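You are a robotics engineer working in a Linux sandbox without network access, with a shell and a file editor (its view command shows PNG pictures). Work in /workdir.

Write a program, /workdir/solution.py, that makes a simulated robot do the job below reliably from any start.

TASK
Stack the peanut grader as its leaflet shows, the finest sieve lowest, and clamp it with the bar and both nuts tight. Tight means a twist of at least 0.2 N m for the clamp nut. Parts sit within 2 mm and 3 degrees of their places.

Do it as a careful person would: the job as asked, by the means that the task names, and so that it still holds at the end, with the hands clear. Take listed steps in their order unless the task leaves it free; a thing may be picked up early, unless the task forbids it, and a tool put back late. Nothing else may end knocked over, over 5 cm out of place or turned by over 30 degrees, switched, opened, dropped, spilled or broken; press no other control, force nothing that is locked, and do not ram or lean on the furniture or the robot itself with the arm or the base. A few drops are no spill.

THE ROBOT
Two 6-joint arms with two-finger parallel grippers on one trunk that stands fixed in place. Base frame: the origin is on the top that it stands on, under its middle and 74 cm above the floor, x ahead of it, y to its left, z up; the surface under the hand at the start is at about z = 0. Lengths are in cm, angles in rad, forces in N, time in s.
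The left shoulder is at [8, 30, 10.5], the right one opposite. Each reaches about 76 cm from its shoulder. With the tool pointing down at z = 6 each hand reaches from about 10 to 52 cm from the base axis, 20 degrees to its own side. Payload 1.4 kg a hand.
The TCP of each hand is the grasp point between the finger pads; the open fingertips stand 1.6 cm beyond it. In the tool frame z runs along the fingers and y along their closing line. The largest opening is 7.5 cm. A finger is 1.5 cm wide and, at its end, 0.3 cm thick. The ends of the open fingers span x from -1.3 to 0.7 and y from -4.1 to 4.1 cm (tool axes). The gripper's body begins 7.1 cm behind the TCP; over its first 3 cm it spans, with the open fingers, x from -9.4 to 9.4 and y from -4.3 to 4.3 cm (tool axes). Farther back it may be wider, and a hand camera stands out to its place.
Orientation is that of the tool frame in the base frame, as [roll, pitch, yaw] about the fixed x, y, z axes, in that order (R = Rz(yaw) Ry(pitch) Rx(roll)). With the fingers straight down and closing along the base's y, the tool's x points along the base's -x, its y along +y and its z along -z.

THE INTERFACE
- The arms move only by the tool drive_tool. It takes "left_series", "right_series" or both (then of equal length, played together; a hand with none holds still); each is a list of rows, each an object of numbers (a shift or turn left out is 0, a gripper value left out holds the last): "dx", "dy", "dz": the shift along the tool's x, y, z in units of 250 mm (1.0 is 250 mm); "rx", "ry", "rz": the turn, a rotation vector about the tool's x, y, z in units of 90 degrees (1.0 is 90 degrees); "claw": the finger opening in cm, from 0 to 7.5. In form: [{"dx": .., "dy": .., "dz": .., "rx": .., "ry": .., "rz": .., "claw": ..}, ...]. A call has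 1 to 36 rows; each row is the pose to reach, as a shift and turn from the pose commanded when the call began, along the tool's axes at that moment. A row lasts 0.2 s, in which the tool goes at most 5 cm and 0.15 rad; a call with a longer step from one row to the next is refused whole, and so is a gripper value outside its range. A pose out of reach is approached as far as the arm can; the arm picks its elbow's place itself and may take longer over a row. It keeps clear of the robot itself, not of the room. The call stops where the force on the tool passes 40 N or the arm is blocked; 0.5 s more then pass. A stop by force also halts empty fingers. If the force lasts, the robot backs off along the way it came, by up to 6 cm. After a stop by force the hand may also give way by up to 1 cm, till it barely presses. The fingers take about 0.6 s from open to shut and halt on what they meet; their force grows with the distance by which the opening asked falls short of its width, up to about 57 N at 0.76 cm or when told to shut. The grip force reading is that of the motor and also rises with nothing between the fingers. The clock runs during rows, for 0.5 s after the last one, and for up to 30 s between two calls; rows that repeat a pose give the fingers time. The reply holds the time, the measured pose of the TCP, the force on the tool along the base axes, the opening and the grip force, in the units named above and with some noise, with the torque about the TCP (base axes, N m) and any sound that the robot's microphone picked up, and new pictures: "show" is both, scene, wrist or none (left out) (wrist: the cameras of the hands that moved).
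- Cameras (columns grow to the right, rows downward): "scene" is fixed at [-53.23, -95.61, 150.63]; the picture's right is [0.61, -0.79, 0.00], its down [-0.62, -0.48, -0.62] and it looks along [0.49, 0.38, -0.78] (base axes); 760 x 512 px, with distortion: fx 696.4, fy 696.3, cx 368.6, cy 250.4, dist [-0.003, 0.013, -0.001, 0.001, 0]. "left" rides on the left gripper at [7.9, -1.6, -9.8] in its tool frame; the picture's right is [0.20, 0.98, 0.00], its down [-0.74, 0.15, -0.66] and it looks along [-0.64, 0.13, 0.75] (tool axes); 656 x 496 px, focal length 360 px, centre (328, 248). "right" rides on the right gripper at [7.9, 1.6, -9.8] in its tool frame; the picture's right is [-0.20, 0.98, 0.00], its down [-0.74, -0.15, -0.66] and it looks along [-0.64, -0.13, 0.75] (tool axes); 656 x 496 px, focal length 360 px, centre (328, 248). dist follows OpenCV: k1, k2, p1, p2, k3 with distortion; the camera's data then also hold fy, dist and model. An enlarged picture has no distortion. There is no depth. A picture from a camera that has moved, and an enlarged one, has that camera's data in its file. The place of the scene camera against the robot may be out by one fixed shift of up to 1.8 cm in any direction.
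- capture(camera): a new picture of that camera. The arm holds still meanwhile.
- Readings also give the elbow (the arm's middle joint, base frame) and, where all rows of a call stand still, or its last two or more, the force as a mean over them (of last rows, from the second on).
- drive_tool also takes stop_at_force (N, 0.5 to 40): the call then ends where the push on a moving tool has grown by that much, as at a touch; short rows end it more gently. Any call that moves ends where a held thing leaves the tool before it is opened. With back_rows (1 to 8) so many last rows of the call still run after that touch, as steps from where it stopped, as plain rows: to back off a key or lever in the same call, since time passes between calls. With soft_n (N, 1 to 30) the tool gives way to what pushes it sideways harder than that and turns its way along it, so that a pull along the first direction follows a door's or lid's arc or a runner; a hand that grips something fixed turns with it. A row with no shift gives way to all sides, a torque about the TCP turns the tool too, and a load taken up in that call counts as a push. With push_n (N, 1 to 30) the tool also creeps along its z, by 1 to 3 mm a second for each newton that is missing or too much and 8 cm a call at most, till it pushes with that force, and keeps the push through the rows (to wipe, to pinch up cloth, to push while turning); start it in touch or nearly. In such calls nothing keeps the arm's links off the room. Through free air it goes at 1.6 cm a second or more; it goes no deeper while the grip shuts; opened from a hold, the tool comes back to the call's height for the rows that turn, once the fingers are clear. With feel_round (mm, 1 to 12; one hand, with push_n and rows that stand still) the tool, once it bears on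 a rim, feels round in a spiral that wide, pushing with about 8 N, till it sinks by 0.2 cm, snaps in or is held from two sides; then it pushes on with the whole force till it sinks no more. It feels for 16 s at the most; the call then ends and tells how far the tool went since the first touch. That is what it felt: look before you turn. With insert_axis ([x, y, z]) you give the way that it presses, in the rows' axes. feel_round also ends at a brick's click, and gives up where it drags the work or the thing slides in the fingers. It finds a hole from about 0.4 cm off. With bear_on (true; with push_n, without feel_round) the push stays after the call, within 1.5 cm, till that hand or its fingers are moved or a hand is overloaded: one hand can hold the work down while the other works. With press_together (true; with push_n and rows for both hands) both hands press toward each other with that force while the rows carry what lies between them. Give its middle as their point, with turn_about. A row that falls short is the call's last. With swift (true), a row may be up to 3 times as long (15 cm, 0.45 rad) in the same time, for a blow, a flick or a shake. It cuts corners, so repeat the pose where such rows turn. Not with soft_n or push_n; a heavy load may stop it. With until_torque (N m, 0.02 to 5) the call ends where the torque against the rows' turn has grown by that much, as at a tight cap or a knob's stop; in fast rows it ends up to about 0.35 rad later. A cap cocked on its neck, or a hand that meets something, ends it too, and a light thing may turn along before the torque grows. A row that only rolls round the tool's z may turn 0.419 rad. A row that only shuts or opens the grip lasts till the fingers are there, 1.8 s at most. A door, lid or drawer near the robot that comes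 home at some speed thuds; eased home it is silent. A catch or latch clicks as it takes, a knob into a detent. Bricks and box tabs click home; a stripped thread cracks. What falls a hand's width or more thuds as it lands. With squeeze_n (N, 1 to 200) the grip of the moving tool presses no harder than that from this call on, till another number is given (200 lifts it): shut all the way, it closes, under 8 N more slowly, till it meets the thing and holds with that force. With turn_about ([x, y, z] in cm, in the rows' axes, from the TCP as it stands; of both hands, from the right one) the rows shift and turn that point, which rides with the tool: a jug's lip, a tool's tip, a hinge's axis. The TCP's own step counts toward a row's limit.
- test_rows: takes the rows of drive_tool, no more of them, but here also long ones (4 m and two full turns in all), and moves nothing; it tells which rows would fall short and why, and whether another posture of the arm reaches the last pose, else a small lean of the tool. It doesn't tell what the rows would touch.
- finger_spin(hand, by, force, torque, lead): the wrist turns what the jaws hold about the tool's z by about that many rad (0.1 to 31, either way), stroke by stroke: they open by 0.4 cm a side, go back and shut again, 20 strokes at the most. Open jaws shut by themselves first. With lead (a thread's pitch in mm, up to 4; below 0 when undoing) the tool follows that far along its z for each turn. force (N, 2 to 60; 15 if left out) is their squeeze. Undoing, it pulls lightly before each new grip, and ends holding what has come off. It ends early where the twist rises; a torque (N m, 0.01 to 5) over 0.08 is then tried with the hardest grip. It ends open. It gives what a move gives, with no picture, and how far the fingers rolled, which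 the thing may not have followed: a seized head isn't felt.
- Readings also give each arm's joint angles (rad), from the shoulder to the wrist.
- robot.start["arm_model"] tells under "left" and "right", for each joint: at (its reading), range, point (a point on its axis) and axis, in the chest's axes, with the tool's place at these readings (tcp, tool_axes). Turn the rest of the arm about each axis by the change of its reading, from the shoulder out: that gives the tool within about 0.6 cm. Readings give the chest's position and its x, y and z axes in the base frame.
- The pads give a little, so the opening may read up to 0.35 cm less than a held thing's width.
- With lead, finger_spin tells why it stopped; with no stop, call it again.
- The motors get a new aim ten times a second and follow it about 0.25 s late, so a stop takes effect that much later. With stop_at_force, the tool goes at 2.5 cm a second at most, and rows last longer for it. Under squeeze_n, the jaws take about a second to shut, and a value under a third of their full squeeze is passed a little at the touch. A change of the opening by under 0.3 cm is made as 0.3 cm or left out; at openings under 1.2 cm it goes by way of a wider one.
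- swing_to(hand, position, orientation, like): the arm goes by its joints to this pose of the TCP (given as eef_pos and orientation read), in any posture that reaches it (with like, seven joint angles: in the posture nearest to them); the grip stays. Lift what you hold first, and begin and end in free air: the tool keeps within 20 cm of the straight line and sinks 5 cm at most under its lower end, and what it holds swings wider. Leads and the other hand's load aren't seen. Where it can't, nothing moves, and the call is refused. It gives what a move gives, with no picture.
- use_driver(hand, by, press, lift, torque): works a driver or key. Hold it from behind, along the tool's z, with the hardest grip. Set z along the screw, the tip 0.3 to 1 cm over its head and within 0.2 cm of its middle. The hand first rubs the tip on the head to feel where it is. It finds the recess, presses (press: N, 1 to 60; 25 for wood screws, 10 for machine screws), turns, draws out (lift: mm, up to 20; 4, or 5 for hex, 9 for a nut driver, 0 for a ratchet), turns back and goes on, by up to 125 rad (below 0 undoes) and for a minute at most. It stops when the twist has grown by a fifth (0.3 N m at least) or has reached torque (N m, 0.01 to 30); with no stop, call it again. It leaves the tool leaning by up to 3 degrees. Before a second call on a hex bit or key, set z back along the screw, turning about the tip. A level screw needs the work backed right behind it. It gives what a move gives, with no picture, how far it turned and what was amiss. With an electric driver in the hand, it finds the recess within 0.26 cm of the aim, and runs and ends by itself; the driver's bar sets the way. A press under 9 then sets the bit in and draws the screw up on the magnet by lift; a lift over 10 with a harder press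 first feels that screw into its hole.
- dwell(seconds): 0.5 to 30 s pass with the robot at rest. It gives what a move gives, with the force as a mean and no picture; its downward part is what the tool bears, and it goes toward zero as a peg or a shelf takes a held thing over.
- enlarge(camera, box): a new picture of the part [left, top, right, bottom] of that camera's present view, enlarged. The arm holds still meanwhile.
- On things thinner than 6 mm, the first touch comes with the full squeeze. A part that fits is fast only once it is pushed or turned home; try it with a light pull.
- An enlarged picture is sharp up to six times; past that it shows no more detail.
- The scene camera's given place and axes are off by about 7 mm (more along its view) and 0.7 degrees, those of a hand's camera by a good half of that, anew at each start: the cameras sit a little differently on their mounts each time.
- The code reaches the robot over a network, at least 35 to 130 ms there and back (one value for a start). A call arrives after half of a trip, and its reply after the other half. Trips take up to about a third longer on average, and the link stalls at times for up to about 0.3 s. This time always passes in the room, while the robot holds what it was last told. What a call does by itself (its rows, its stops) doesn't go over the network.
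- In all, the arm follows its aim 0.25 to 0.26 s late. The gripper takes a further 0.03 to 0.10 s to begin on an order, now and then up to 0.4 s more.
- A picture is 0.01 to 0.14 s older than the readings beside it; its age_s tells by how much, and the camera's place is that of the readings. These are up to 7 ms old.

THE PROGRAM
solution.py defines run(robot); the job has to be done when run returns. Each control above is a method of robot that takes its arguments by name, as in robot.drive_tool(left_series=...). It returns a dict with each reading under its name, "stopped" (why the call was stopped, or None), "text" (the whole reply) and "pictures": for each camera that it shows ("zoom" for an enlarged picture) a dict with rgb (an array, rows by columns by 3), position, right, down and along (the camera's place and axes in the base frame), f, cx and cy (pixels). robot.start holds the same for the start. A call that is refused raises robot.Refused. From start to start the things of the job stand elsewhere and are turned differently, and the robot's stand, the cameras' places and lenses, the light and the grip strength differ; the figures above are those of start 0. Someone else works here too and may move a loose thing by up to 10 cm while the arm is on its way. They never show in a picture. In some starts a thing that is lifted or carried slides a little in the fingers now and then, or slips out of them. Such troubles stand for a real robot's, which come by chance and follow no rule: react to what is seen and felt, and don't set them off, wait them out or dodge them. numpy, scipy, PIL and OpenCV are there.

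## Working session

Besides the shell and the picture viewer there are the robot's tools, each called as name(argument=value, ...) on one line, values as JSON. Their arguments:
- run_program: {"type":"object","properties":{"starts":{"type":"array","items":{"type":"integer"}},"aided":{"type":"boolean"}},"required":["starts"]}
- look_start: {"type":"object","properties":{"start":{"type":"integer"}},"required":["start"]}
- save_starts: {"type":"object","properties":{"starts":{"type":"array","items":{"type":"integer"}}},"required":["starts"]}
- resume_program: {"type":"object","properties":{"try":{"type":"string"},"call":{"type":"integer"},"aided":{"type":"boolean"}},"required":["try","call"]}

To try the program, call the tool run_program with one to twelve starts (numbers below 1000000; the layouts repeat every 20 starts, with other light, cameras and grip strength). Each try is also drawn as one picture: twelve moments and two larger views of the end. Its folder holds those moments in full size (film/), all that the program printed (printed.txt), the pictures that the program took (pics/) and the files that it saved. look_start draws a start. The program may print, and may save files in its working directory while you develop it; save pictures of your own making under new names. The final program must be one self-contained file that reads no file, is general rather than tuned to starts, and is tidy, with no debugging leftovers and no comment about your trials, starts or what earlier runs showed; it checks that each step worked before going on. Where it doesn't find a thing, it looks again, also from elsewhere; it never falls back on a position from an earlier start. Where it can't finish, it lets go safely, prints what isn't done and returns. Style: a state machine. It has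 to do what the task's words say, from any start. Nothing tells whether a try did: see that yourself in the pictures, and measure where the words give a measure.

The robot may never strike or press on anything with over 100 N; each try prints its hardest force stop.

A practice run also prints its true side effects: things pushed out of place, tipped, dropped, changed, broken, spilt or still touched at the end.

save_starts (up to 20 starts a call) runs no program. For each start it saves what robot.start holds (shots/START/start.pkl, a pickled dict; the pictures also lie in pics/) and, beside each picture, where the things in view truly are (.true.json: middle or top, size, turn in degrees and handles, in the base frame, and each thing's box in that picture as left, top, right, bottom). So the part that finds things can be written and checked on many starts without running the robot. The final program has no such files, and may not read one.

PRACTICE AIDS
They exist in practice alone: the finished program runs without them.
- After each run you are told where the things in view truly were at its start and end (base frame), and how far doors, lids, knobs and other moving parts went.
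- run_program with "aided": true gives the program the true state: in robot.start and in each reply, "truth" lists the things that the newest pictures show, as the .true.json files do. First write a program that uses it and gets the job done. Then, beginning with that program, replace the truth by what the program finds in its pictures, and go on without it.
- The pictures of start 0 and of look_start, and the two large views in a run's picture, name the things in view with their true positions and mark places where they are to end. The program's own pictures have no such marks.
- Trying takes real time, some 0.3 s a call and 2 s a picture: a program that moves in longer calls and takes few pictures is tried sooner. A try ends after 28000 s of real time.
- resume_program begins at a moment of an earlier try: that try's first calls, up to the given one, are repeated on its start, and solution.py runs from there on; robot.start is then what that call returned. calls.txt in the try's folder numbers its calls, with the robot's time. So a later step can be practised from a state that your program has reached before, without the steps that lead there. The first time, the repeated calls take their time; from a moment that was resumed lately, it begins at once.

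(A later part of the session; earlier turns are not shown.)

```bash
cd /workdir; cat src/80_job.py 2>/dev/null || cat src/80_job*
```

```text
# ---------------------------------------------------------------------------------------------------
# The job, as a state machine: each state is a method that gives the next state

NESTING, NEST_PLAY = RING_HEIGHT - SKIRT, 0.11
NUT_SEAT, BAR_HOVER = SHOULDER + BAR_HEIGHT, 1.1
NUT_SQUEEZES = (30, 42, SQUEEZE)
SLIP_TWIST, TIGHT_TWIST, LEAST_TWIST = 0.16, 0.36, 0.27
MOST_TROUBLES, MOST_SETBACKS, MOST_STROKES = 30, 20, 280
WIDTHS = {"lid": (2.2, 3.0), "bar": (1.9, 2.7), **{name: (2.2, 3.1) for name in NUTS},
          **{name: (0.12, 0.9) for name in STACK[:-1]}}


@dataclass
class Spin:
    """How the turning of a nut stands.

    Idles are the twists read at the ends of easy strokes; drift is how the nut seems to move along a stroke.
    """
    stroke: Stroke
    idles: list = None
    nut: np.ndarray = None
    drift: np.ndarray = None
    count: int = 0
    slips: int = 0


class Job:
    def __init__(self, robot):
        self.robot = robot
        self.world = World({hand: Arm(robot, hand) for hand in SIDE})
        self.eyes = Eyes(robot, self.world)
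        self.shots = []
        self.name = None
        self.plan = None
        self.tight = []
        self.setbacks = {}
        self.stops = {}
        self.calibrated = False
        self.target = None
        self.trouble = None
        self.troubles = 0
        self.last_seen = None
        self.spin = None
        self.strokes = 0

    def work(self):
        state = self.lift_hands
        while state is not None:
            try:
                state = state()
            except (Trouble, self.robot.Refused) as trouble:
                self.trouble, state = trouble, self.recover

    # ----- shared moves

    def travel(self, arm, goal, want=2.5):
        self.make_way(arm)
        arm.follow(self.world.route(arm, goal, want))

    def is_parked(self, arm):
        return norm(offset(arm.tool, rest_pose(self.world, arm))[:3]) < 6

    def park(self, arm):
        if not self.is_parked(arm):
            arm.follow(self.world.route(arm, rest_pose(self.world, arm), 3.0))

    def park_both(self):
        for arm in sorted(self.world.arms.values(), key=lambda arm: abs(arm.tool[1, 3])):
            self.park(arm)

    def make_way(self, arm):
        for other in self.world.arms.values():
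            if other is not arm:
                self.park(other)

    def view(self, arm, target, nearest, farthest, merit):
        """Take a picture of a point from the pose that merit likes best; None if the arm can't see it."""
        self.make_way(arm)
        tools = view_poses(self.world, arm, target, nearest, farthest, arm.opening)
        if len(tools) == 0:
            return None
        self.travel(arm, tools[np.argmax(merit(tools))], 3.0)
        return self.eyes.without_robot(arm.look())

    def sweep(self, middle, half, count, shots=()):
        """Pictures of a rectangle from the hands' cameras that make up for what the shots at hand lack."""
        places = vector(*grid(*(np.linspace(centre - reach, centre + reach, 15) for centre, reach in zip(middle, half))), BOARD_TOP)
        self.park_both()
        taken = []
        for arm, tool in plan_sweep(self.world, places, shots, count):
            self.travel(arm, tool, 3.0)
            taken.append(self.eyes.without_robot(arm.look()))
        return taken

    # ----- getting to know the place

    def lift_hands(self):
        """Raise the hands straight up till they are above the posts; they lean as the wrists' ranges need it."""
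        for arm in self.world.arms.values():
            self.eyes.calibrate_mount(arm, self.robot.start["pictures"][arm.hand])
            x, y, z, heading, lean, roll = to_params(arm.tool)
            heights = np.linspace(z, max(z, 28.0), 12)
            arm.open(2.0)
            arm.follow(from_params(vector(x, y, heights, heading, np.maximum(lean, (heights - 13) * 2.5 * DEG), roll)))
        return self.survey

    def survey(self):
        """Look round from above for the stand and the board."""
        self.shots = self.sweep(WORK_MIDDLE, (13, 42), 6)
        self.eyes.find_stand(self.shots)
        self.eyes.find_board(self.shots)
        return self.calibrate

    def calibrate(self):
        """Let each hand's camera see the stand from several sides, till its joint offsets are known."""
        things = self.world.things
        for arm in self.world.arms.values():
            used = []

            def merit(tools):
                joints = joints_for(arm.hand, tools)
                fresh = np.min([norm(joints - old) for old in used] + [np.full(len(tools), 1.3)], axis=0)
                return fresh - 0.15 * norm(joints - arm.joints) - 9 * (len(used) < 1) * (tools[:, 2, 3] < 24)

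            for _ in range(9):
                shot = self.view(arm, things["stand"][:3, 3] + 4 * UP, 22, 38, merit)
                if shot is not None and self.eyes.learn_stand(shot) is not None:
                    used.append(shot.joints)
                    self.shots.append(shot)
                if len(used) == 4:
                    break
            else:
                raise Trouble(f"the {arm.hand} camera does not find the stand")
        self.calibrated = True
        return self.take_stock

    def take_stock(self):
        """Find the board exactly, and every part, in the pictures so far and in some that fill their gaps."""
        eyes = self.eyes
        shots = eyes.recall(self.shots)
        shots += self.sweep(self.world.things["board"][:2, 3] - [4, 0], BOARD_HALF[::-1] + 5, 6, shots)
        self.park_both()
        eyes.find_board(shots)
        eyes.align_scene_camera(eyes.overview())
        for name in SIEVES + ("lid", "pan", "bar") + NUTS:
            eyes.spot(name, shots, *eyes.area())
        self.shots = []
        return self.choose

    # ----- picking a part up

    def choose(self):
        """Take up the first piece of the job that is not done yet."""
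        for self.name in PARTS:
            if self.name not in self.world.built:
                self.park_both()
                self.eyes.review(self.eyes.overview(1))
                return self.reach if self.name in self.world.things else self.find
            if self.name in NUTS and self.name not in self.tight:
                return self.take_nut
        return self.finish

    def find(self):
        """Look for the part round the place where it was last, then everywhere."""
        world, eyes, name = self.world, self.eyes, self.name
        self.park_both()
        world.things.pop(name, None)
        areas = [(*eyes.area(), 10)]
        if self.last_seen is not None:
            areas.insert(0, (self.last_seen[:2], (14, 14), 3))
        self.last_seen, shots = None, []
        heights = {0.0, 2.0} | {round(world.things[top][2, 3]) + 1.0 for top in world.built[-1:]}
        for middle, half, count in areas:
            shots += self.sweep(middle, half, count, shots)
            for other in PARTS:
                if other not in world.things and other != name:
                    eyes.spot(other, shots, middle, half)
            if eyes.spot(name, shots, middle, half, heights):
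                return self.reach
        world.empty_places = []
        raise Trouble(f"the {name} is nowhere to be seen")

    def seats(self):
        """The poses in which the part may end, in the stand's axes."""
        things, name = self.world.things, self.name
        if name in STACK:
            level = STACK.index(name)
            below = apply(inverse(things["stand"]), things[STACK[level - 1] if level else "stand"][:3, 3])
            return [flat(*nearest_within(np.zeros(2), below[:2], 0.8 * NEST_PLAY), PLATE_TOP + NESTING * level)]
        if name == "bar":
            return [flat(0, 0, SHOULDER)]
        taken = [apply(inverse(things["stand"]), things[nut][:3, 3])[0] for nut in NUTS if nut in self.world.built]
        return [flat(x, 0, NUT_SEAT) for x in (POST_X, -POST_X) if all(x * other < 0 for other in taken)]

    def grip(self):
        plan = self.plan
        frame, heading = self.world.things[plan.name], plan.heading
        if slant(frame) > TUMBLED:
            return tumbled_grip(frame, heading, plan.lean)
        if plan.name == "bar":
            headings = headings_for("bar", frame, 5)
            heading = headings[np.abs(wrap(headings - heading)).argmin()]
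        return grip_pose(plan.name, frame, heading, plan.lean, plan.side)

    def reach(self):
        """Choose a grip, go above it and look whether the part lies as thought."""
        world, name = self.world, self.name
        stand, thought = world.things["stand"], world.things[name]
        self.park_both()
        world.things[name] = shifted(thought, world.sinking(name) * UP)
        if slant(thought) < TUMBLED:
            plan = plan_transfer(world, name, [stand @ seat for seat in self.seats()], 0.3 + 0.25 * self.stops.get(name, 0) ** 2)
        elif name in NUTS:
            plan = plan_righting(world, name)
        else:
            raise Trouble(f"the {name} has fallen over")
        self.plan, plan.goal = plan, inverse(stand) @ plan.goal
        plan.arm.open(grip_opening(name))
        self.travel(plan.arm, shifted(self.grip(), HOVER * UP))
        shot = plan.arm.look()
        if not self.eyes.measure(name, shot):
            world.empty_places.append((name, centre_of(name, thought)))
            self.note_setback()
            return self.reach if self.eyes.spot(name, [shot], thought[:2, 3], (14, 14)) else self.find
        self.eyes.review(shot)
        frame = world.things[name]
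        way_in = shifted(self.grip(), DESCENT + world.sinking(name) * UP)
        rooms = world.clearance(plan.arm, way_in, grip_opening(name), touch=world.bearers(frame) | {name})
        if norm(frame[:3, 3] - thought[:3, 3]) > 1.5 or frame[:3, 2] @ thought[:3, 2] < np.cos(20 * DEG) or rooms.min() < 0:
            self.note_setback()
            return self.reach
        return self.grasp

    def grasp(self):
        """Close the fingers on the part, lift it and see how it lies in them."""
        world, name, arm = self.world, self.name, self.plan.arm
        grip = self.grip()
        arm.line(shifted(grip, 3.2 * UP))
        arm.settle(shifted(grip, 3.2 * UP), 0.15, 2)
        if not self.eyes.measure(name, arm.look()) or norm(offset(grip, self.grip())[:3]) > 1:
            raise Trouble(f"the {name} has moved")
        grip = self.grip()
        arm.follow(through(arm.tool, shifted(grip, np.outer([2.4, 0.3, 0], UP)), 0.8))
        arm.shut(NUT_SQUEEZES[0] if name in NUTS else SQUEEZE)
        if not self.holds(arm):
            raise Trouble(f"the fingers missed the {name}")
        arm.load = Load(name, inverse(grip) @ world.things.pop(name))
        arm.line(shifted(arm.tool, (HOVER - 2) * UP))
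        if not (self.holds(arm) and self.eyes.in_hand(arm, arm.look())):
            raise Trouble(f"the {name} is not in the hand")
        return self.carry

    def holds(self, arm):
        least, most = WIDTHS[self.name]
        return least < arm.opening < most

    # ----- putting it in its place

    def seat_tool(self, stand):
        return tool_for(self.plan.arm.load, stand @ self.plan.goal, self.plan.hold)

    def sight(self, sure=True):
        """Measure load and stand in one picture; gives the step from the load to its goal."""
        arm = self.plan.arm
        shot = arm.look()
        if not (self.holds(arm) and self.eyes.in_hand(arm, shot)):
            raise Trouble(f"the {self.name} is not in the hand")
        stand = self.eyes.learn_stand(shot, sure)
        if stand is None and sure:
            raise Trouble("the stand is out of sight")
        self.target = self.seat_tool(self.world.things["stand"] if stand is None else stand)
        return offset(arm.tool @ arm.load.frame, self.target @ arm.load.frame)

    def carry(self):
        """Bring the part to where its way in begins."""
        world, plan, arm = self.world, self.plan, self.plan.arm
        stand = world.things["stand"]
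        goal = stand @ plan.goal
        way = goal[:3, 3] - (arm.tool @ arm.load.frame)[:3, 3]
        if plan.final and plan.name in STACK and norm(way[:2]) < 1.5 and way[2] > -5:
            plan.hold = inverse(goal) @ shifted(arm.tool, way)
            return self.align
        if plan.final and plan.name in NUTS:
            stroke = best_stroke(world, [arm], [plan.lean], shifted(goal, UP))
            self.spin, plan.hold = Spin(stroke), inverse(goal) @ stroke.tools(goal)[0]
        self.target = self.seat_tool(stand)
        shifts = approach(plan.name, arm.hand, self.target, plan.side, stand) if plan.final else np.outer([2.5, 0], UP)
        self.travel(arm, shifted(self.target, shifts[0]), 2.0)
        if not plan.final and plan.goal[2, 3] < SHOULDER / 2:
            return self.set_down
        self.sight(sure=False)
        if plan.final and plan.name in STACK:
            arm.follow(through(arm.tool, shifted(self.target, shifts[:-2]), 2.0))
        return self.align

    def gap(self):
        """How far above its goal the load first meets something."""
        if not self.plan.final:
            return 0.0
        return COLLAR if self.name == "pan" else SKIRT if self.name in STACK else POST_TOP - self.plan.goal[2, 3]

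    def standing(self, error):
        """How far above its goal the load's highest side stands, given the step that would take it there."""
        return min(SHAPES[self.name].radius, POST_X) * norm(error[3:5]) - error[2]

    def align(self):
        """Hover just above the goal till the picture shows the part square over it, or the bar beside it."""
        arm, name = self.plan.arm, self.name
        on_studs = self.plan.final and name not in STACK
        hover, tolerance = (self.gap() + 0.45) * UP, 0.08 if on_studs else 0.12
        if on_studs and name == "bar":
            hover, tolerance = (self.gap() + BAR_HOVER) * UP + beside(arm.hand, self.target), 0.3
        for attempt in range(7):
            error = self.sight() + np.r_[hover, 0, 0, 0]
            if norm(error[:2]) < tolerance + 0.015 * attempt and abs(error[2]) < 0.25 and norm(error[3:]) < (1.2 + 0.4 * attempt) * DEG:
                break
            if norm(error[:3]) > 0.4:
                arm.line(shifted(self.target, hover), 0.6)
            arm.settle(shifted(self.target, hover), 0.05, 5)
        return self.lower if not on_studs else self.thread if name == "bar" else self.start_nut

    def lower(self):
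        """Bring the part down onto its seat and check that it got there."""
        arm = self.plan.arm
        arm.line(shifted(self.target, -0.35 * UP), 0.3, free=False)
        self.eyes.calibration.loosen(0.05, 0.3 * DEG)
        if self.plan.final:
            self.plan.goal = flat(0, 0, self.plan.goal[2, 3])
        error = self.sight()
        if self.standing(error) > max(0.3, self.gap() - 0.12):
            return self.try_again(error)
        if self.name in STACK[1:] and norm(error[:2]) > 0.1:
            return self.centre
        arm.relax()
        return self.release

    def centre(self):
        """Hold a part that has gone in just off its seat, and bring it onto the stand's axis."""
        arm = self.plan.arm
        arm.line(shifted(self.target, 0.2 * UP), 0.3, free=False)
        for _ in range(2):
            arm.settle(shifted(self.target, 0.2 * UP), 0.05, 5)
            error = self.sight()
            if norm(error[:2]) < 0.09 and error[2] > -0.4:
                break
        return self.release if error[2] > -0.45 else self.try_again(error)

    def try_again(self, error):
        """Lift a part that did not go in clear of its seat."""
        self.note_setback()
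        rise = self.gap() + 0.9 + error[2] + SHAPES[self.name].radius * norm(error[3:5])
        self.plan.arm.line(shifted(self.plan.arm.tool, max(rise, 0.9) * UP), 0.5)
        return self.align

    def thread(self):
        """Move the bar over the studs and let it down in steps, as long as both its ends follow."""
        arm, gap = self.plan.arm, self.gap()
        arm.line(shifted(self.target, (gap + BAR_HOVER) * UP), 0.6)
        for height in (BAR_HOVER, 0.5, 0.5):
            arm.settle(shifted(self.target, (gap + height) * UP), 0.05, 6)
            error = self.sight(sure=False)
            if height < BAR_HOVER and norm(error[:2]) + POST_X * abs(error[5]) < 0.13:
                break
        self.eyes.calibration.loosen(0.05, 0.3 * DEG)
        for height in (gap - 0.55, gap - 1.1, 0.6, 0.0):
            arm.line(shifted(self.target, height * UP), 0.2, free=False)
            if self.standing(self.sight(sure=False)) > max(height, 0.2) + 0.4:
                return self.feel_for_studs
        arm.relax()
        return self.release

    def feel_for_studs(self):
        """Press on a bar that has not dropped onto the studs, and feel round with it."""
        for _ in range(2):
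            self.plan.arm.feel_round(10)
            self.eyes.calibration.loosen(0.1, 0.6 * DEG)
            error = self.sight(sure=False)
            if -error[2] < 0.6 or self.standing(error) < 1.2:
                return self.release
        return self.try_again(error)

    def set_down(self):
        self.plan.arm.line(shifted(self.target, -0.4 * UP), 0.6, free=False)
        self.plan.arm.relax()
        return self.release

    def open_hand(self, arm):
        arm.open(release_opening(self.name))
        if arm.load is not None:
            self.world.things[arm.load.name], arm.load = arm.tool @ arm.load.frame, None

    def let_go(self, arm):
        """Open the fingers and lift them off the part."""
        self.open_hand(arm)
        arm.line(shifted(arm.tool, RETREAT * UP), 1.0)

    def release(self):
        """Let go. A part that was only put down on its way is measured for the next grip."""
        world, plan, name = self.world, self.plan, self.name
        self.let_go(plan.arm)
        if plan.final:
            return self.inspect
        self.stops[name] = self.stops.get(name, 0) + 1
        if slant(plan.goal) > 0.01:
            self.note_setback()
            world.things[name] = flat(*centre_of(name, world.things[name])[:2], BOARD_TOP)
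        self.last_seen = world.things[name][:3, 3]
        return self.reach if self.eyes.measure(name, plan.arm.look()) else self.find

    def nearest_seat(self, frame):
        """The part's seat nearest to a pose, in the stand's axes and as high as a nut may stand; and how far off it is."""
        lying = apply(inverse(self.world.things["stand"]), frame[:3, 3])
        x, _, z = min((seat[:3, 3] for seat in self.seats()), key=lambda place: norm(place - lying))
        seat = flat(x, 0, np.clip(lying[2], z, POST_TOP)) if self.name in NUTS else flat(0, 0, z)
        return seat, norm(seat[:3, 3] - lying)

    def look_down(self, arm, seat):
        """The part's pose near a seat, in the stand's axes, as a picture from above shows it; or None."""
        stand, shape = self.world.things["stand"], SHAPES[self.name]
        top = apply(stand @ seat, shape.height * UP)
        marks = np.vstack([apply(stand @ seat, shape.balls[:, :3]), apply(stand, np.vstack(SHAPES["stand"].edges)[::5, :3])])

        def merit(tools):
            cameras = tools @ arm.mount
            rays = cameras[:, :3, 3] - top
            shown = clarity(arm.shot(self.robot.start["pictures"][arm.hand]), marks, cameras).mean(1)
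            return 2 * shown + rays[:, 2] / norm(rays) - 0.02 * norm(rays) - 0.15 * norm(joints_for(arm.hand, tools) - arm.joints)

        shot = self.view(arm, top, *((15, 24) if self.name in NUTS else (20, 32)), merit)
        seen = None if shot is None else self.eyes.learn_stand(shot, bare=self.name not in NUTS)
        return None if seen is None else self.eyes.placed(self.name, shot, seen, seat)

    def inspect(self):
        """Look from above how the part sits, with both hands if in doubt; one that sits well counts as built."""
        world, name = self.world, self.name
        seat, _ = self.nearest_seat(world.things[name])
        play = min(0.35, 0.16 + 0.015 * self.setbacks.get(name, 0)) if name in STACK[1:] else 0.7 if name in NUTS else 0.35
        errors = []
        for arm in sorted(world.arms.values(), key=self.is_parked):
            found = self.look_down(arm, seat)
            if found is None:
                continue
            errors.append(offset(seat, pose(upright(found[:3, 2]), found[:3, 3])))
            error = np.mean(errors, axis=0)
            if name in NUTS:
                sits = -0.3 < seat[2, 3] + error[2] - NUT_SEAT < POST_TOP - NUT_SEAT + 0.2 and norm(error[3:]) < 10 * DEG
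            else:
                sits = abs(error[2]) < 0.3 and norm(error[3:]) < 2.3 * DEG
            if sits and norm(error[:2]) < play:
                self.count_as_built(shifted(seat, error[:3] * [1, 1, name in NUTS]))
                return self.choose
        self.note_setback()
        if not errors:
            self.last_seen = world.things[name][:3, 3]
            return self.find
        world.things[name] = world.things["stand"] @ nudged(seat, error)
        return self.reach

    def count_as_built(self, frame):
        """Note a part's pose, given in the stand's axes; the rings under it can lie only so far off it."""
        things, name = self.world.things, self.name
        things[name] = things["stand"] @ frame
        for under in self.world.built[::-1] if name in STACK else ():
            place = nearest_within(things[under][:2, 3], things[name][:2, 3], NEST_PLAY + 0.03)
            things[under], name = flat(*place, things[under][2, 3]), under
        self.world.built.append(self.name)

    def note_setback(self):
        self.setbacks[self.name] = self.setbacks.get(self.name, 0) + 1
        if self.setbacks[self.name] > MOST_SETBACKS:
            raise Trouble(f"the {self.name} gave too much trouble")

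    # ----- the nuts

    def start_nut(self):
        """Press the nut onto the stud's tip, feel round with it unless it sinks onto it, and give it its first stroke."""
        arm, stroke = self.plan.arm, self.spin.stroke
        angles = np.arange(0, stroke.last - stroke.first, -4 * DEG)
        pressed = shifted(self.target, (self.gap() - 0.6) * UP)
        arm.line(pressed, 0.2, free=False)
        arm.follow(orbit(pressed, self.target @ arm.load.frame, angles[:4]), free=False)
        self.eyes.calibration.loosen(0.05, 0.3 * DEG)
        error = self.sight()
        if -error[2] > self.gap() - 0.17:
            arm.feel_round(8)
            error = self.sight()
        if not 0.17 < self.gap() + error[2] < 0.6 or norm(error[:2]) > 0.6:
            return self.try_again(error)
        arm.follow(orbit(shifted(arm.tool, -0.3 * UP), arm.tool @ arm.load.frame, angles[:-3]), free=False)
        arm.relax()
        return self.release

    def see_nut(self, arm):
        """The nut's pose on its stud as this hand's camera shows it; a nut that has come off is a trouble."""
        world, name = self.world, self.name
        shot = arm.look()
        stand = self.eyes.learn_stand(shot)
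        if stand is None:
            raise Trouble("the stand is out of sight")
        x, _, height = apply(inverse(world.things["stand"]), world.things[name][:3, 3])
        found = self.eyes.placed(name, shot, stand, flat(np.sign(x) * POST_X, 0, height))
        if found is None or norm(found[:2, 3] - [np.sign(x) * POST_X, 0]) > 1.2:
            world.built.remove(name)
            raise Trouble(f"the {name} is not on its stud")
        seat = flat(np.sign(x) * POST_X, 0, max(NUT_SEAT, found[2, 3]))
        world.things[name] = world.things["stand"] @ seat
        return stand @ seat

    def take_nut(self):
        """Bring the open fingers round the nut and go through a stroke with them, to learn its idle twist."""
        world = self.world
        self.park_both()
        stroke = best_stroke(world, world.arms.values(), LEANS[3:], world.things[self.name])
        arm = stroke.arm
        arm.open(release_opening(self.name))
        self.travel(arm, shifted(stroke.tools(world.things[self.name])[0], 2.5 * UP), 2.0)
        arm.follow(through(arm.tool, shifted(stroke.tools(self.see_nut(arm))[0], np.outer([2, 0], UP)), 0.8))
        at_first = self.see_nut(arm)
        arm.follow(stroke.tools(at_first))
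        idle = arm.twist
        at_last = self.see_nut(arm)
        self.spin = Spin(stroke, [idle], at_first, at_last[:3, 3] - at_first[:3, 3])
        arm.follow(stroke.tools(at_first)[::-1])
        return self.turn_nut

    def turn_nut(self):
        """One stroke. Near the seat it goes in pieces, with a harder grip after each slip, till the twist is enough."""
        spin, arm = self.spin, self.spin.stroke.arm
        self.strokes, spin.count = self.strokes + 1, spin.count + 1
        if self.strokes > MOST_STROKES:
            self.trouble = f"the {self.name} does not get tight"
            return self.finish
        if spin.count % 3 == 0:
            spin.nut = self.see_nut(arm)
        standing, tools = self.world.things[self.name][2, 3] - BOARD_TOP - NUT_SEAT, spin.stroke.tools(spin.nut)
        tools = shifted(tools, np.outer(np.linspace(0, 1, len(tools)), spin.drift))
        pressed = shifted(tools, -min(0.45, 0.15 + 0.03 * spin.count) * (standing > 0.6) * UP)
        arm.settle(tools[0], 0.15, 3)
        tight, done = False, 0
        while done < len(tools) and not tight:
            if done == 0 or 0 < spin.slips < len(NUT_SQUEEZES):
                arm.shut(NUT_SQUEEZES[min(spin.slips, len(NUT_SQUEEZES) - 1)])
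            if not self.holds(arm):
                raise Trouble(f"the fingers missed the {self.name}")
            piece = pressed[done:] if standing > 0.25 else pressed[done:done + 3]
            arm.follow(piece, free=False)
            done, twist = done + len(piece), arm.twist - np.median(spin.idles)
            spin.slips += twist > SLIP_TWIST
            tight = twist > (TIGHT_TWIST if spin.slips < len(NUT_SQUEEZES) + 3 else LEAST_TWIST)
        if twist < SLIP_TWIST:
            spin.idles.append(arm.twist)
        arm.relax()
        arm.open(release_opening(self.name))
        self.eyes.calibration.loosen(0.03, 0.2 * DEG)
        if not tight:
            arm.follow(tools[::-1])
            return self.turn_nut
        self.see_nut(arm)
        if self.world.things[self.name][2, 3] - BOARD_TOP - NUT_SEAT > 0.2:
            raise Trouble(f"the {self.name} binds above its seat")
        self.tight.append(self.name)
        arm.line(shifted(arm.tool, 2.5 * UP))
        return self.choose

    # ----- troubles, and the end

    def recover(self):
        """After a trouble, go on with what is still held, or clear the hands and look for the part anew."""
        world, name = self.world, self.name
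        self.troubles += 1
        if self.troubles > MOST_TROUBLES:
            return self.finish if self.troubles < MOST_TROUBLES + 3 else self.report
        if not self.calibrated:
            return self.calibrate if "stand" in world.things else self.survey
        if name is None:
            return self.take_stock
        self.eyes.calibration.loosen(0.3, 2 * DEG)
        for arm in world.arms.values():
            if arm.load is not None and self.holds(arm):
                self.plan.troubles += 1
                self.rise(arm)
                if self.plan.troubles < 3 and self.eyes.in_hand(arm, arm.look()):
                    return self.carry
                self.put_down(arm)
            elif arm.load is not None or not self.is_parked(arm):
                lost = arm.load is not None
                self.open_hand(arm)
                if lost and self.nearest_seat(world.things[name])[1] > 4:
                    self.last_seen = world.things.pop(name)[:3, 3]
                self.rise(arm)
        if name in world.built or name not in world.things:
            return self.choose
        if self.nearest_seat(world.things[name])[1] < 4:
            return self.inspect
        self.last_seen = world.things[name][:3, 3]
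        return self.find

    def rise(self, arm):
        """Lift the hand by as much as there is room for."""
        tools = shifted(arm.tool, np.outer(np.arange(0, 4.1, 0.5), UP))
        rooms = self.world.clearance(arm, tools, arm.opening, arm.load)
        count = np.argmin(np.r_[rooms >= min(rooms[0] - 0.3, 0.5), False])
        arm.follow(tools[:count:2], free=False)

    def put_down(self, arm):
        """Set the load down where there is most room for it and for the hand."""
        world, load = self.world, arm.load
        turns = flat(0, 0, 0, np.linspace(0, 2 * np.pi, 24 if SHAPES[load.name].round else 2, endpoint=False))
        stops = stops_for(world, load.name) + [world.things["stand"] @ self.plan.goal] * (not self.plan.final)
        tools = np.array([stop @ turns @ inverse(load.frame) for stop in stops])
        rooms = np.array([world.clearance(arm, shifted(options[:, None], DESCENT), release_opening(load.name), touch=world.bearers(stop))
                          for stop, options in zip(stops, tools)]).min(-1)
        merit = np.minimum(rooms, 2.5) - 0.01 * norm(tools[..., :3, 3] - arm.tool[:3, 3])
        tool = tools.reshape(-1, 4, 4)[merit.argmax()]
        self.travel(arm, shifted(tool, 3.5 * UP), 2.0)
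        arm.line(shifted(tool, -0.2 * UP), 0.6, free=False)
        arm.relax()
        self.let_go(arm)

    def finish(self):
        """Put down whatever is still held and take the hands clear."""
        for arm in self.world.arms.values():
            if arm.load is not None:
                self.put_down(arm)
        self.park_both()
        return self.report

    def report(self):
        undone = [f"the {name} is not in its place" for name in PARTS if name not in self.world.built]
        undone += [f"the {name} is not tight" for name in NUTS if name not in self.tight]
        print(f"Not done ({self.trouble}): {'; '.join(undone)}." if undone else "The grader is stacked and clamped.")
```

```bash
cd /workdir; cat src/00_head.py src/60_arm.py src/40_plans.py
```

```text
"""Stack the peanut grader and clamp it with its bar and two nuts.

The hand cameras calibrate the arms against the stand. Each part is then found, gripped, measured in
the hand, set down under visual control and checked. Lengths are in cm and angles in rad.
"""
from dataclasses import dataclass, field, replace

import cv2
import numpy as np
from scipy.spatial.transform import Rotation

RANDOM = np.random.default_rng(1)
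DEG = np.pi / 180


class Trouble(Exception):
    """A step did not work out; the state machine decides what to do about it."""
# ---------------------------------------------------------------------------------------------------
# Driving the arms

FRICTION = np.array([0.006, 0.022, 0.02, 0.026, 0.019, 0.017])
SQUEEZE = 200
MISHAPS = ("out of reach", "leant on")


class Arm:
    """One arm. Its joints are soft, so commands lead the wanted angles by what friction holds back."""

    def __init__(self, robot, hand):
        self.robot, self.hand, self.reply = robot, hand, robot.start
        picture = robot.start["pictures"][hand]
        self.given_mount = inverse(self.reading) @ camera_pose(picture)
        self.mount, self.offsets = self.given_mount, np.zeros(6)
        self.gains = white_balance(picture["rgb"])
        self.lag = np.array([-FRICTION, FRICTION])
        self.command = None
        self.load = None

    @property
    def reading(self):
        rot = Rotation.from_euler("xyz", self.reply[self.hand + "_orientation"]).as_matrix()
        return pose(rot, self.reply[self.hand + "_eef_pos"])

    @property
    def joints(self):
        return joints_for(self.hand, self.reading)

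    @property
    def tool(self):
        """Where the tool truly is, as far as the calibration knows."""
        return forward(self.hand, self.joints + self.offsets)

    @property
    def opening(self):
        return self.reply[self.hand + "_opening"]

    @property
    def twist(self):
        """The torque on the tool about the vertical."""
        return self.reply[self.hand + "_wrist_torque"][2]

    def commanded(self):
        """The commanded pose; where that is unknown, the arm is first told to stay as it is."""
        if self.command is None:
            here, keys = self.reading, ("_eef_pos", "_orientation", "_joint angles")
            position, orientation, like = (list(self.reply[self.hand + key]) for key in keys)
            try:
                self.reply = self.robot.swing_to(hand=self.hand, position=position, orientation=orientation, like=like)
            except self.robot.Refused:
                pass
            self.command = here
        return self.command

    def send(self, commands, claw=None, **options):
        commands = through(self.commanded(), commands, 4.5, 0.14)
        for first in range(0, len(commands), 36):
            batch = commands[first:first + 36]
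            steps = offset(np.eye(4), inverse(self.command) @ batch) / ([25] * 3 + [np.pi / 2] * 3)
            rows = [dict(zip(("dx", "dy", "dz", "rx", "ry", "rz"), step.tolist())) for step in steps]
            if claw is not None:
                rows[0]["claw"] = float(claw)
            self.reply = self.robot.drive_tool(**{self.hand + "_series": rows}, **options)
            self.command = batch[-1]
            mishap = self.reply["stopped"] or next((words for words in MISHAPS if words in self.reply["text"]), None)
            if mishap:
                self.command = None
                raise Trouble(f"{self.hand} arm: {mishap}")

    def follow(self, tools, free=True):
        """Move through true tool poses. In free air, the friction is learnt from where the joints come to rest."""
        aims = joints_for(self.hand, np.asarray(tools)) - self.offsets
        if joint_margin(aims).min() < min(0, joint_margin(self.joints)) - 0.03:
            raise Trouble(f"the {self.hand} hand does not reach that far")
        push = joints_for(self.hand, self.commanded()) - self.joints
        held, run, commands = self.joints, np.zeros(6), []
        for aim in aims:
            change = np.where(np.abs(aim - held) > 0.0015, aim - held, 0)
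            push = np.where(change == 0, 0.5 * push, np.where(change > 0, self.lag[1], self.lag[0]))
            run, held = np.where(run * change > 0, run, 0) + change, held + change
            commands.append(np.clip(held + push, JOINT_LOW + 0.01, JOINT_HIGH - 0.01))
        self.send(forward(self.hand, np.array(commands + commands[-1:] * 2)))
        if free:
            if norm(self.tool[:3, 3] - tools[-1][:3, 3]) > 2.0:
                raise Trouble(f"the {self.hand} hand is held back")
            observed = commands[-1] - self.joints
            for lag, sign in zip(self.lag, (-1, 1)):
                sound = (sign * run > 0.012) & (np.abs(observed - sign * FRICTION) < FRICTION)
                lag[sound] += 0.5 * (observed - lag)[sound]

    def line(self, goal, shift=1.5, free=True):
        self.follow(straight(self.tool, goal, shift), free)

    def settle(self, goal, tolerance=0.07, tries=5):
        """Creep up on a pose in free air. A twitch of the last joint makes the arm take even the smallest step."""
        aim = joints_for(self.hand, goal) - self.offsets
        for _ in range(tries):
            error = offset(self.tool, goal)
            if norm(error[:3] * [1, 1, 0.5]) < tolerance and norm(error[3:]) < 0.003 + tolerance / 10:
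                break
            short = aim - self.joints
            push = joints_for(self.hand, self.commanded()) - self.joints
            lag = np.where(short > 0, self.lag[1], self.lag[0])
            push = np.where(np.abs(short) > 0.0017, np.where(push / lag > 0.7, push, 0.7 * lag) + 0.75 * short, 0.6 * push)
            push = np.clip(push, -2.1 * FRICTION, 2.1 * FRICTION)
            twitch = np.copysign(0.022, push) * (np.arange(6) == 5)
            self.send(forward(self.hand, self.joints + np.array([push, push - twitch, push])))

    def feel_round(self, force):
        """Press the load down and feel round with it till it sinks."""
        self.relax()
        down = self.command[:3, :3].T @ -UP
        self.reply = self.robot.drive_tool(**{self.hand + "_series": [{}] * 3}, push_n=force, feel_round=5, insert_axis=down.tolist())
        self.command = None

    def relax(self):
        """Stop pushing: command the pose that the arm has."""
        self.send([self.reading])

    def open(self, opening):
        if abs(self.opening - opening) > 0.25:
            self.send([self.commanded()] * 2, claw=opening, squeeze_n=SQUEEZE)

    def shut(self, squeeze=SQUEEZE):
        self.send([self.commanded()] * 2, claw=0, squeeze_n=squeeze)

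    def shot(self, picture, masked=True):
        tool = self.tool
        shot = Shot(picture, tool @ self.mount, self.gains)
        shot.arm, shot.joints = self, self.joints
        in_front = False
        if self.load is not None and self.load.name == "bar":
            in_front = shot.silhouette(apply(tool @ self.load.frame, BAR_CORNERS), 14)
        for hull in gripper_hulls(self.opening) if masked else ():
            is_far = hull[:, 1].min() * self.mount[1, 3] < 0 < hull[:, 1].min() * hull[:, 1].max()
            shot.free[shot.silhouette(apply(tool, hull), 5) & ~np.logical_and(in_front, is_far)] = 0
        return shot

    def look(self):
        self.send([self.commanded()], show="wrist")
        return self.shot(self.reply["pictures"][self.hand])


class Calibration:
    """A Kalman filter over each arm's joint offsets and camera mount, and the stand's place and turn."""

    def __init__(self, world):
        self.world = world
        self.state = np.zeros(27)
        self.covariance = np.diag(np.square(([0.03] * 6 + [0.35] * 3 + [0.009] * 3) * 2 + [1, 1, 1]))

    @staticmethod
    def part(arm):
        return slice(0, 12) if arm.hand == "left" else slice(12, 24)

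    def tool(self, shot, state):
        return forward(shot.arm.hand, shot.joints + state[..., self.part(shot.arm)][..., :6])

    def camera(self, shot, state):
        return self.tool(shot, state) @ nudged(shot.arm.given_mount, state[..., self.part(shot.arm)][..., 6:])

    @staticmethod
    def stand(state):
        return flat(state[..., 24], state[..., 25], BOARD_TOP, state[..., 26])

    def reset_stand(self, frame, shift, yaw):
        """Start anew from a guess at the stand's pose."""
        self.state[24:] = *frame[:2, 3], bearing(frame[:3, 0])
        self.covariance[24:], self.covariance[:, 24:] = 0, 0
        self.covariance[24:, 24:] = np.diag(np.square([shift, shift, yaw]))
        self.publish()

    def loosen(self, shift, yaw):
        """Allow for the stand having been pushed a little."""
        self.covariance[24:, 24:] += np.diag(np.square([shift, shift, yaw]))

    def linearised(self, shot, expected, seen, state):
        """The misfit between a frame that the state expects and the camera saw, its slopes, and the joints' play."""
        states = state + 1e-5 * np.vstack([np.zeros(27), np.eye(27)])
        misfits = offset(expected(states), self.camera(shot, states) @ inverse(shot.camera) @ seen)
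        slopes = (misfits[1:] - misfits[0]).T / 1e-5
        joints = slopes[:, self.part(shot.arm)][:, :6]
        return misfits[0], slopes, joints @ joints.T * 0.003 ** 2 + spread(0.04, 0.04, 0.15, 0.15)

    def doubt(self, shot):
        """The covariance of the stand's pose as a shot would show it."""
        _, slopes, play = self.linearised(shot, self.stand, self.stand(self.state), self.state)
        return slopes @ self.covariance @ slopes.T + play

    def observe(self, shot, expected, fit):
        state = self.state
        for _ in range(3):
            misfit, slopes, play = self.linearised(shot, expected, fit.frame, state)
            gain = self.covariance @ slopes.T @ np.linalg.inv(slopes @ self.covariance @ slopes.T + play + 2 * fit.covariance)
            state = self.state - gain @ (misfit + slopes @ (self.state - state))
        self.state, self.covariance = state, self.covariance - gain @ slopes @ self.covariance
        self.publish()

    def publish(self):
        world = self.world
        for arm in world.arms.values():
            own = self.state[self.part(arm)]
            arm.offsets, arm.mount = own[:6], nudged(arm.given_mount, own[6:])
        if "stand" in world.things:
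            change = self.stand(self.state) @ inverse(world.things["stand"])
            for name in ["stand"] + world.built:
                world.things[name] = change @ world.things[name]
# ---------------------------------------------------------------------------------------------------
# Choosing grips

LEANS = np.arange(10, 76, 5) * DEG
HOVER, RETREAT = 5.0, 2.5
DESCENT = np.outer([HOVER, 2, 0], UP)
GOOD_ROOM, LEAST_ROOM = 2.2, 0.3
TUMBLED = 35 * DEG


@dataclass
class Transfer:
    """One pick and place. The goal is the thing's seat, or a stop on the way where the grip can change.

    Lean, side and heading give the grip at the pick; hold is the tool's pose at the goal, in the goal's axes.
    """
    name: str
    arm: "Arm"
    lean: float
    side: float
    heading: float
    goal: np.ndarray
    hold: np.ndarray
    final: bool
    troubles: int = 0


@dataclass
class Stroke:
    """The arc of headings along which a hand turns a nut down."""
    arm: "Arm"
    lean: float
    first: float
    last: float
    merit: float

    def tools(self, nut):
        count = int((self.first - self.last) / (6 * DEG)) + 2
        return grip_pose(NUTS[0], nut, np.linspace(self.first, self.last, count), self.lean)


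def is_ring(name):
    return name in STACK[:-1]


def grip_opening(name):
    return 2.4 if is_ring(name) else 3.3 if name == "bar" else 4.6


def release_opening(name):
    return 1.6 if is_ring(name) else 3.3 if name == "bar" else 4.2


def grip_pose(name, frame, heading, lean, side=0.0):
    """The tool's pose for a grip: on a ring's wall to one side, on the bar at or before its middle, else centred."""
    fingers = leaning(0.0, lean)
    pad = fingers @ ([-0.5, 0, 0.4] if is_ring(name) else [0, 0, 1.1])
    lowest = np.minimum((fingers @ [0.6, 0, 1.6])[..., 2], (fingers @ [-0.4, 0, 1.6])[..., 2])
    ahead, aside = (3.0 * side, 0.0) if name == "bar" else (0.0, WALL_MIDDLE * side)
    within = pose(fingers, vector(ahead - pad[..., 0], aside, (1.25 if name in STACK else 0.27) - lowest))
    return pose(upright(frame[:3, 2]) @ turn(2, heading), frame[:3, 3]) @ within


def tumbled_grip(frame, heading, lean):
    """The tool's pose for a grip across the head of a nut that does not stand upright."""
    if np.sin(slant(frame)) > 0.3:
        heading = heading + wrap(bearing(frame[:3, 2]) - heading, np.pi)
    fingers = leaning(heading, lean)
    place = apply(frame, 0.9 * UP) - fingers @ [0, 0, 1.0]
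    ground = apply(frame, np.vstack(SHAPES[NUTS[0]].edges)[:, :3])[:, 2].min()
    lowest = place[..., 2] + np.minimum((fingers @ [0.6, 0, 1.6])[..., 2], (fingers @ [-0.4, 0, 1.6])[..., 2])
    return pose(fingers, place + np.maximum(ground + 0.2 - lowest, 0)[..., None] * UP)


def leans_for(name):
    """The leans of a grip; the bar is not held so that the camera sees it just end on."""
    return LEANS[np.abs(LEANS - 55 * DEG) > 7 * DEG] if name == "bar" else LEANS


def sides_for(name):
    return np.array([1.0, -1.0] if is_ring(name) else [0.0, -1.0, 1.0] if name == "bar" else [0.0])


def headings_for(name, frame, step):
    if name == "bar":
        return wrap(bearing(upright(frame[:3, 2]).T @ frame[:3, 0]) + np.array([0, np.pi]))
    return np.arange(-165, 166, step) * DEG


def beside(hand, tools):
    """The shift of the held bar that uncovers the studs to the hand's camera."""
    return 2.6 * SIDE[hand] * tools[..., :3, 1] * [1, 1, 0]


def approach(name, hand, tools, side, stand):
    """Shifts from the tool's pose at a seat, in the order in which the thing comes in; the last is the hand's way out."""
    if name not in STACK:
        aside = beside(hand, tools) * (name == "bar")
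        tip = (POST_TOP - SHOULDER - (0 if name == "bar" else BAR_HEIGHT)) * UP
        return np.stack([aside + tip + 1.8 * UP, aside + tip + 0.8 * UP, 0 * aside + tip, 0 * aside,
                         0 * aside + (RETREAT + (name in NUTS)) * UP], -2)
    way = side * (tools[..., :3, 1] @ stand[:3, 1]) if is_ring(name) else tools[..., :3, 2] @ stand[:3, 1]
    out = -np.sign(way + 1e-9)[..., None] * stand[:3, 1] * (-1 if is_ring(name) else 1)
    return np.stack([far * out + high * UP for far, high in ((11.5, 2.4), (7.5, 2.4), (3.5, 2.2), (0, 1.6), (0, 0), (0, RETREAT))], -2)


def grip_table(world, name, frame, seat=False, step=5):
    """The room that each grip (arm, lean, side) has on a thing at this pose, and its best heading."""
    world, headings = world.supposing(name, None if seat else frame), headings_for(name, frame, step)
    lean, side, heading = np.meshgrid(leans_for(name), sides_for(name), headings, indexing="ij")
    tools = grip_pose(name, frame, heading, lean, side)
    touch = world.bearers(frame) | {name}
    opening = release_opening(name) if seat else grip_opening(name)
    rooms, best = [], []
    for arm in world.arms.values():
        shifts = approach(name, arm.hand, tools, side, world.things["stand"]) if seat else DESCENT
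        room = world.clearance(arm, shifted(tools[..., None, :, :], shifts), opening, touch=touch)
        room = np.minimum(room.min(-1), GOOD_ROOM + 1)
        if seat and name in NUTS:
            room = np.min([np.roll(room, back, -1) for back in range(13)], axis=0)
        askew = np.abs(wrap(heading - bearing(frame[:3, 3] - arm_base(arm.hand))))
        merit = np.minimum(room, GOOD_ROOM) + 0.2 * (room - GOOD_ROOM - 1) - 0.1 * askew
        rooms.append(merit.max(-1) + 0.4)
        best.append(headings[merit.argmax(-1)])
    return np.array(rooms), np.array(best)


def free_spots(world, name, count):
    """Poses on the board where a thing could be put down, the roomiest first."""
    board, shape = world.things["board"], SHAPES[name]
    along, across, yaw = grid(np.arange(-30, 31, 5), np.arange(-12, 13, 4), [0] if shape.round else np.arange(6) * np.pi / 6)
    spots = board @ flat(along, across, BOARD_TOP, yaw)
    points = apply(spots, shape.balls[:, :3])
    room = np.full(len(spots), 7.0)
    for other, frame in world.things.items():
        if other not in (name, "board"):
            room = np.minimum(room, distance(SHAPES[other].solids, frame, points).min(1))
    score = room - 0.08 * norm(spots[:, :2, 3] - [30, 0]) + RANDOM.uniform(0, 2, len(spots))
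    return [spots[i] for i in np.argsort(-score) if room[i] > 2.5][:count]


def stops_for(world, name):
    """Where a thing can rest while the grip changes. On top of the stack, bar and nuts can be taken from the side."""
    stops = free_spots(world, name, 30 if name == "bar" else 10)
    if name == "bar":
        across = bearing(world.things["stand"][:3, 0])
        knob = world.things["lid"][:3, 3] + LID_HEIGHT * UP
        stops += [flat(*knob, across + angle * DEG) for angle in range(40, 141, 10)]
    if name in NUTS:
        stops.append(shifted(world.things["bar"], BAR_HEIGHT * UP))
    return stops


def plan_transfer(world, name, seats, toll=0.3):
    """The first step of the roomiest way to bring a thing to one of the seats; each stop counts as so much less room."""
    best_lean = (40 if name == "bar" else 35 if name in NUTS else 20) * DEG
    liking = -0.8 * np.abs(leans_for(name) - best_lean)[:, None] - 0.3 * (sides_for(name) > 0) * (name == "bar")
    frames = [world.things[name]] + seats
    tables = [grip_table(world, name, frame, seat=index > 0) for index, frame in enumerate(frames)]

    def link(first, second):
        rooms = np.minimum(tables[first][0], tables[second][0])
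        merit = rooms + 0.1 * (tables[first][0] + tables[second][0]) + liking
        choice = np.unravel_index(merit.argmax(), merit.shape)
        return rooms[choice] - 20 * (rooms[choice] < LEAST_ROOM), choice

    worth = {index: np.inf for index in range(1, len(frames))}
    if max(link(0, index)[0] for index in worth) < 1.3:
        frames += stops_for(world, name)
        tables += [grip_table(world, name, frame, step=15) for frame in frames[len(tables):]]
        for _ in range(2):
            worth |= {stop: max(min(link(stop, onward)[0], value) for onward, value in worth.items()) - toll
                      for stop in range(len(seats) + 1, len(frames))}
    goal = max(worth, key=lambda index: min(link(0, index)[0] - toll * (index > len(seats)), worth[index]))
    room, choice = link(0, goal)
    if room < LEAST_ROOM:
        raise Trouble(f"no grip reaches the {name}")
    arm, lean, side = list(world.arms.values())[choice[0]], leans_for(name)[choice[1]], sides_for(name)[choice[2]]
    hold = inverse(frames[goal]) @ grip_pose(name, frames[goal], tables[goal][1][choice], lean, side)
    return Transfer(name, arm, lean, side, tables[0][1][choice], frames[goal], hold, goal <= len(seats))


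def plan_righting(world, name):
    """A transfer that pitches a tumbled nut as near to upright as the hand can, and sets it down to fall flat."""
    frame, spots = world.things[name], np.array(free_spots(world, name, 8))
    heading, lean = grid(np.arange(-150, 151, 15) * DEG, np.arange(-35, 56, 5) * DEG)
    picks, fingers = tumbled_grip(frame, heading, lean), leaning(heading, lean)
    places = pose(fingers, spots[:, None, :3, 3] + 1.3 * UP - fingers @ [0, 0, 1.0])
    tilts = np.arccos(np.clip(frame[:3, 2] @ picks[:, :3, :3] @ fingers[:, 2].T, -1, 1))
    best, plan = -np.inf, None
    for arm in world.arms.values():
        at_pick, at_place = (world.clearance(arm, shifted(tools[..., None, :, :], DESCENT), grip_opening(name),
                                             touch={name}).min(-1) for tools in (picks, places))
        rooms = np.minimum(at_pick[:, None], at_place.max(0))
        merit = np.where(rooms > LEAST_ROOM, np.minimum(rooms, 1.5) - np.maximum(tilts, 0.3) / (15 * DEG), -np.inf)
        merit += RANDOM.uniform(0, 0.1, len(lean))
        pick, place = np.unravel_index(merit.argmax(), merit.shape)
        if merit[pick, place] > best:
            spot, hold = at_place[:, place].argmax(), inverse(frame) @ picks[pick]
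            goal = places[spot, place] @ inverse(hold)
            goal = shifted(goal, (BOARD_TOP - apply(goal, np.vstack(SHAPES[name].edges)[:, :3])[:, 2].min()) * UP)
            best, plan = merit[pick, place], Transfer(name, arm, lean[pick], 0.0, heading[pick], goal, hold, False)
    if plan is None:
        raise Trouble(f"no grip reaches the tumbled {name}")
    return plan


def clamped(load):
    """The load's pose nearest to the one noted that the shut fingers allow: square between them, and centred."""
    frame = load.frame
    for axis in (2, 0) if load.name == "bar" else (2,):
        along = frame[:3, axis]
        frame = nudged(frame, np.r_[0, 0, 0, np.cross(along, along * [1, 0, 1] / norm(along * [1, 0, 1]))])
    return shifted(frame, [0, np.sign(frame[1, 3]) * WALL_MIDDLE * is_ring(load.name) - frame[1, 3], 0])


def tool_for(load, goal, hold):
    """The tool's pose that brings the load to a goal, held about as planned."""
    yaw = bearing((hold @ load.frame)[:3, 0])
    return goal @ flat(0, 0, 0, yaw if SHAPES[load.name].round else np.pi * np.round(yaw / np.pi)) @ inverse(load.frame)


def orbit(tool, frame, angles):
    """The tool's poses as it turns about a frame's z axis."""
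    return frame @ flat(0, 0, 0, angles) @ inverse(frame) @ tool


def best_stroke(world, arms, leans, nut):
    """The long and roomy stroke that turns a nut down best."""
    headings = np.arange(-165, 166, 5) * DEG
    tools = grip_pose(NUTS[0], nut, *np.meshgrid(headings, leans))
    strokes = []
    for arm in arms:
        rooms = np.min([world.clearance(arm, shifted(tools, rise * UP), release_opening(NUTS[0]), touch=set(world.things))
                        for rise in (0, 1.5)], axis=0)
        for lean, room in zip(leans, rooms):
            for count in range(5, 27):
                least = np.lib.stride_tricks.sliding_window_view(room, count).min(1)
                start = least.argmax()
                merit = 3 * min(least[start], 1.6) + 0.2 * least[start] + 0.12 * count - 3 * abs(lean - 35 * DEG)
                if least[start] > LEAST_ROOM:
                    strokes.append(Stroke(arm, lean, headings[start + count - 1], headings[start], merit))
    if not strokes:
        raise Trouble("no hand has room to turn the nut")
    return max(strokes, key=lambda stroke: stroke.merit)


def view_poses(world, arm, target, nearest, farthest, opening):
    """Tool poses with room to spare from which the hand's camera has a point in view below the fingers."""
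    count = 1500
    radial = bearing(target - arm_base(arm.hand))
    rot = leaning(radial + RANDOM.uniform(-1.6, 1.6, count), RANDOM.uniform(-10, 50, count) * DEG,
                  RANDOM.uniform(-0.3, 0.3, count))
    rays = vector(RANDOM.uniform(-0.25, 0.25, count), RANDOM.uniform(-0.38, -0.15, count), 1)
    within = apply(arm.mount, rays * RANDOM.uniform(nearest, farthest, (count, 1)))
    tools = pose(rot, target - (rot @ within[..., None])[..., 0])
    return tools[(world.clearance(arm, tools, opening) > 3.5) & (tools[:, 2, 3] > 9)]


def clarity(shot, points, cameras=None):
    """How well a shot shows each point on the table, from 0 to 1, or would if it were taken from other cameras' poses."""
    cameras = shot.camera if cameras is None else cameras
    rays = cameras[..., None, :3, 3] - points
    shown = shot.shows(apply(shot.camera @ inverse(cameras), points).reshape(-1, 3)).reshape(rays.shape[:-1])
    return shown * ramp(rays[..., 2] / norm(rays), 0.3, 0.75) * np.minimum(1, 0.11 * shot.focal / norm(rays))


def plan_sweep(world, places, shots, count):
    """Arms and tool poses whose pictures add most to what the shots show of some places."""
    options, views = [], []
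    for arm in world.arms.values():
        params = RANDOM.uniform([12, -5, 9, -2.2, -0.4, -0.5], [48, 52, 34, 2.2, 0.9, 0.5], (5000, 6))
        tools = from_params(params * [1, SIDE[arm.hand], 1, 1, 1, 1])
        tools = tools[joint_margin(joints_for(arm.hand, tools)) > 0.1]
        tools = tools[world.clearance(arm, tools, arm.opening) > 3.0]
        options += [(arm, tool) for tool in tools]
        views.append(clarity(arm.shot(arm.robot.start["pictures"][arm.hand]), places, tools @ arm.mount))
    views, chosen = np.vstack(views), []
    cover = sum((clarity(shot, places) for shot in shots), np.zeros(len(places)))
    eyes = np.array([(tool @ arm.mount)[:3, 3] for arm, tool in options])
    while len(chosen) < count and views.any():
        best = (-np.expm1(-2 * views) @ np.exp(-2 * cover)).argmax()
        chosen.append(options[best])
        cover += views[best]
        views[norm(eyes - eyes[best]) < 8] = 0
    return sorted(chosen, key=lambda option: (option[0].hand, to_params(option[1])[3]))


def rest_pose(world, arm):
    """A pose out of the other arm's way, swung as far outward as there is room."""
    height = 18.0 if "board" in world.things else 28.0
    swing = SIDE[arm.hand] * np.array([45, 35, 25, 15, 5, 0, -10]) * DEG
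    tools = pose(leaning(swing, (height - 3) * 1.3 * DEG), arm_base(arm.hand) + vector(30 * np.cos(swing), 30 * np.sin(swing), height - 10.5))
    return tools[np.argmax(np.minimum(world.clearance(arm, tools, 2.4), 3.0))]
```

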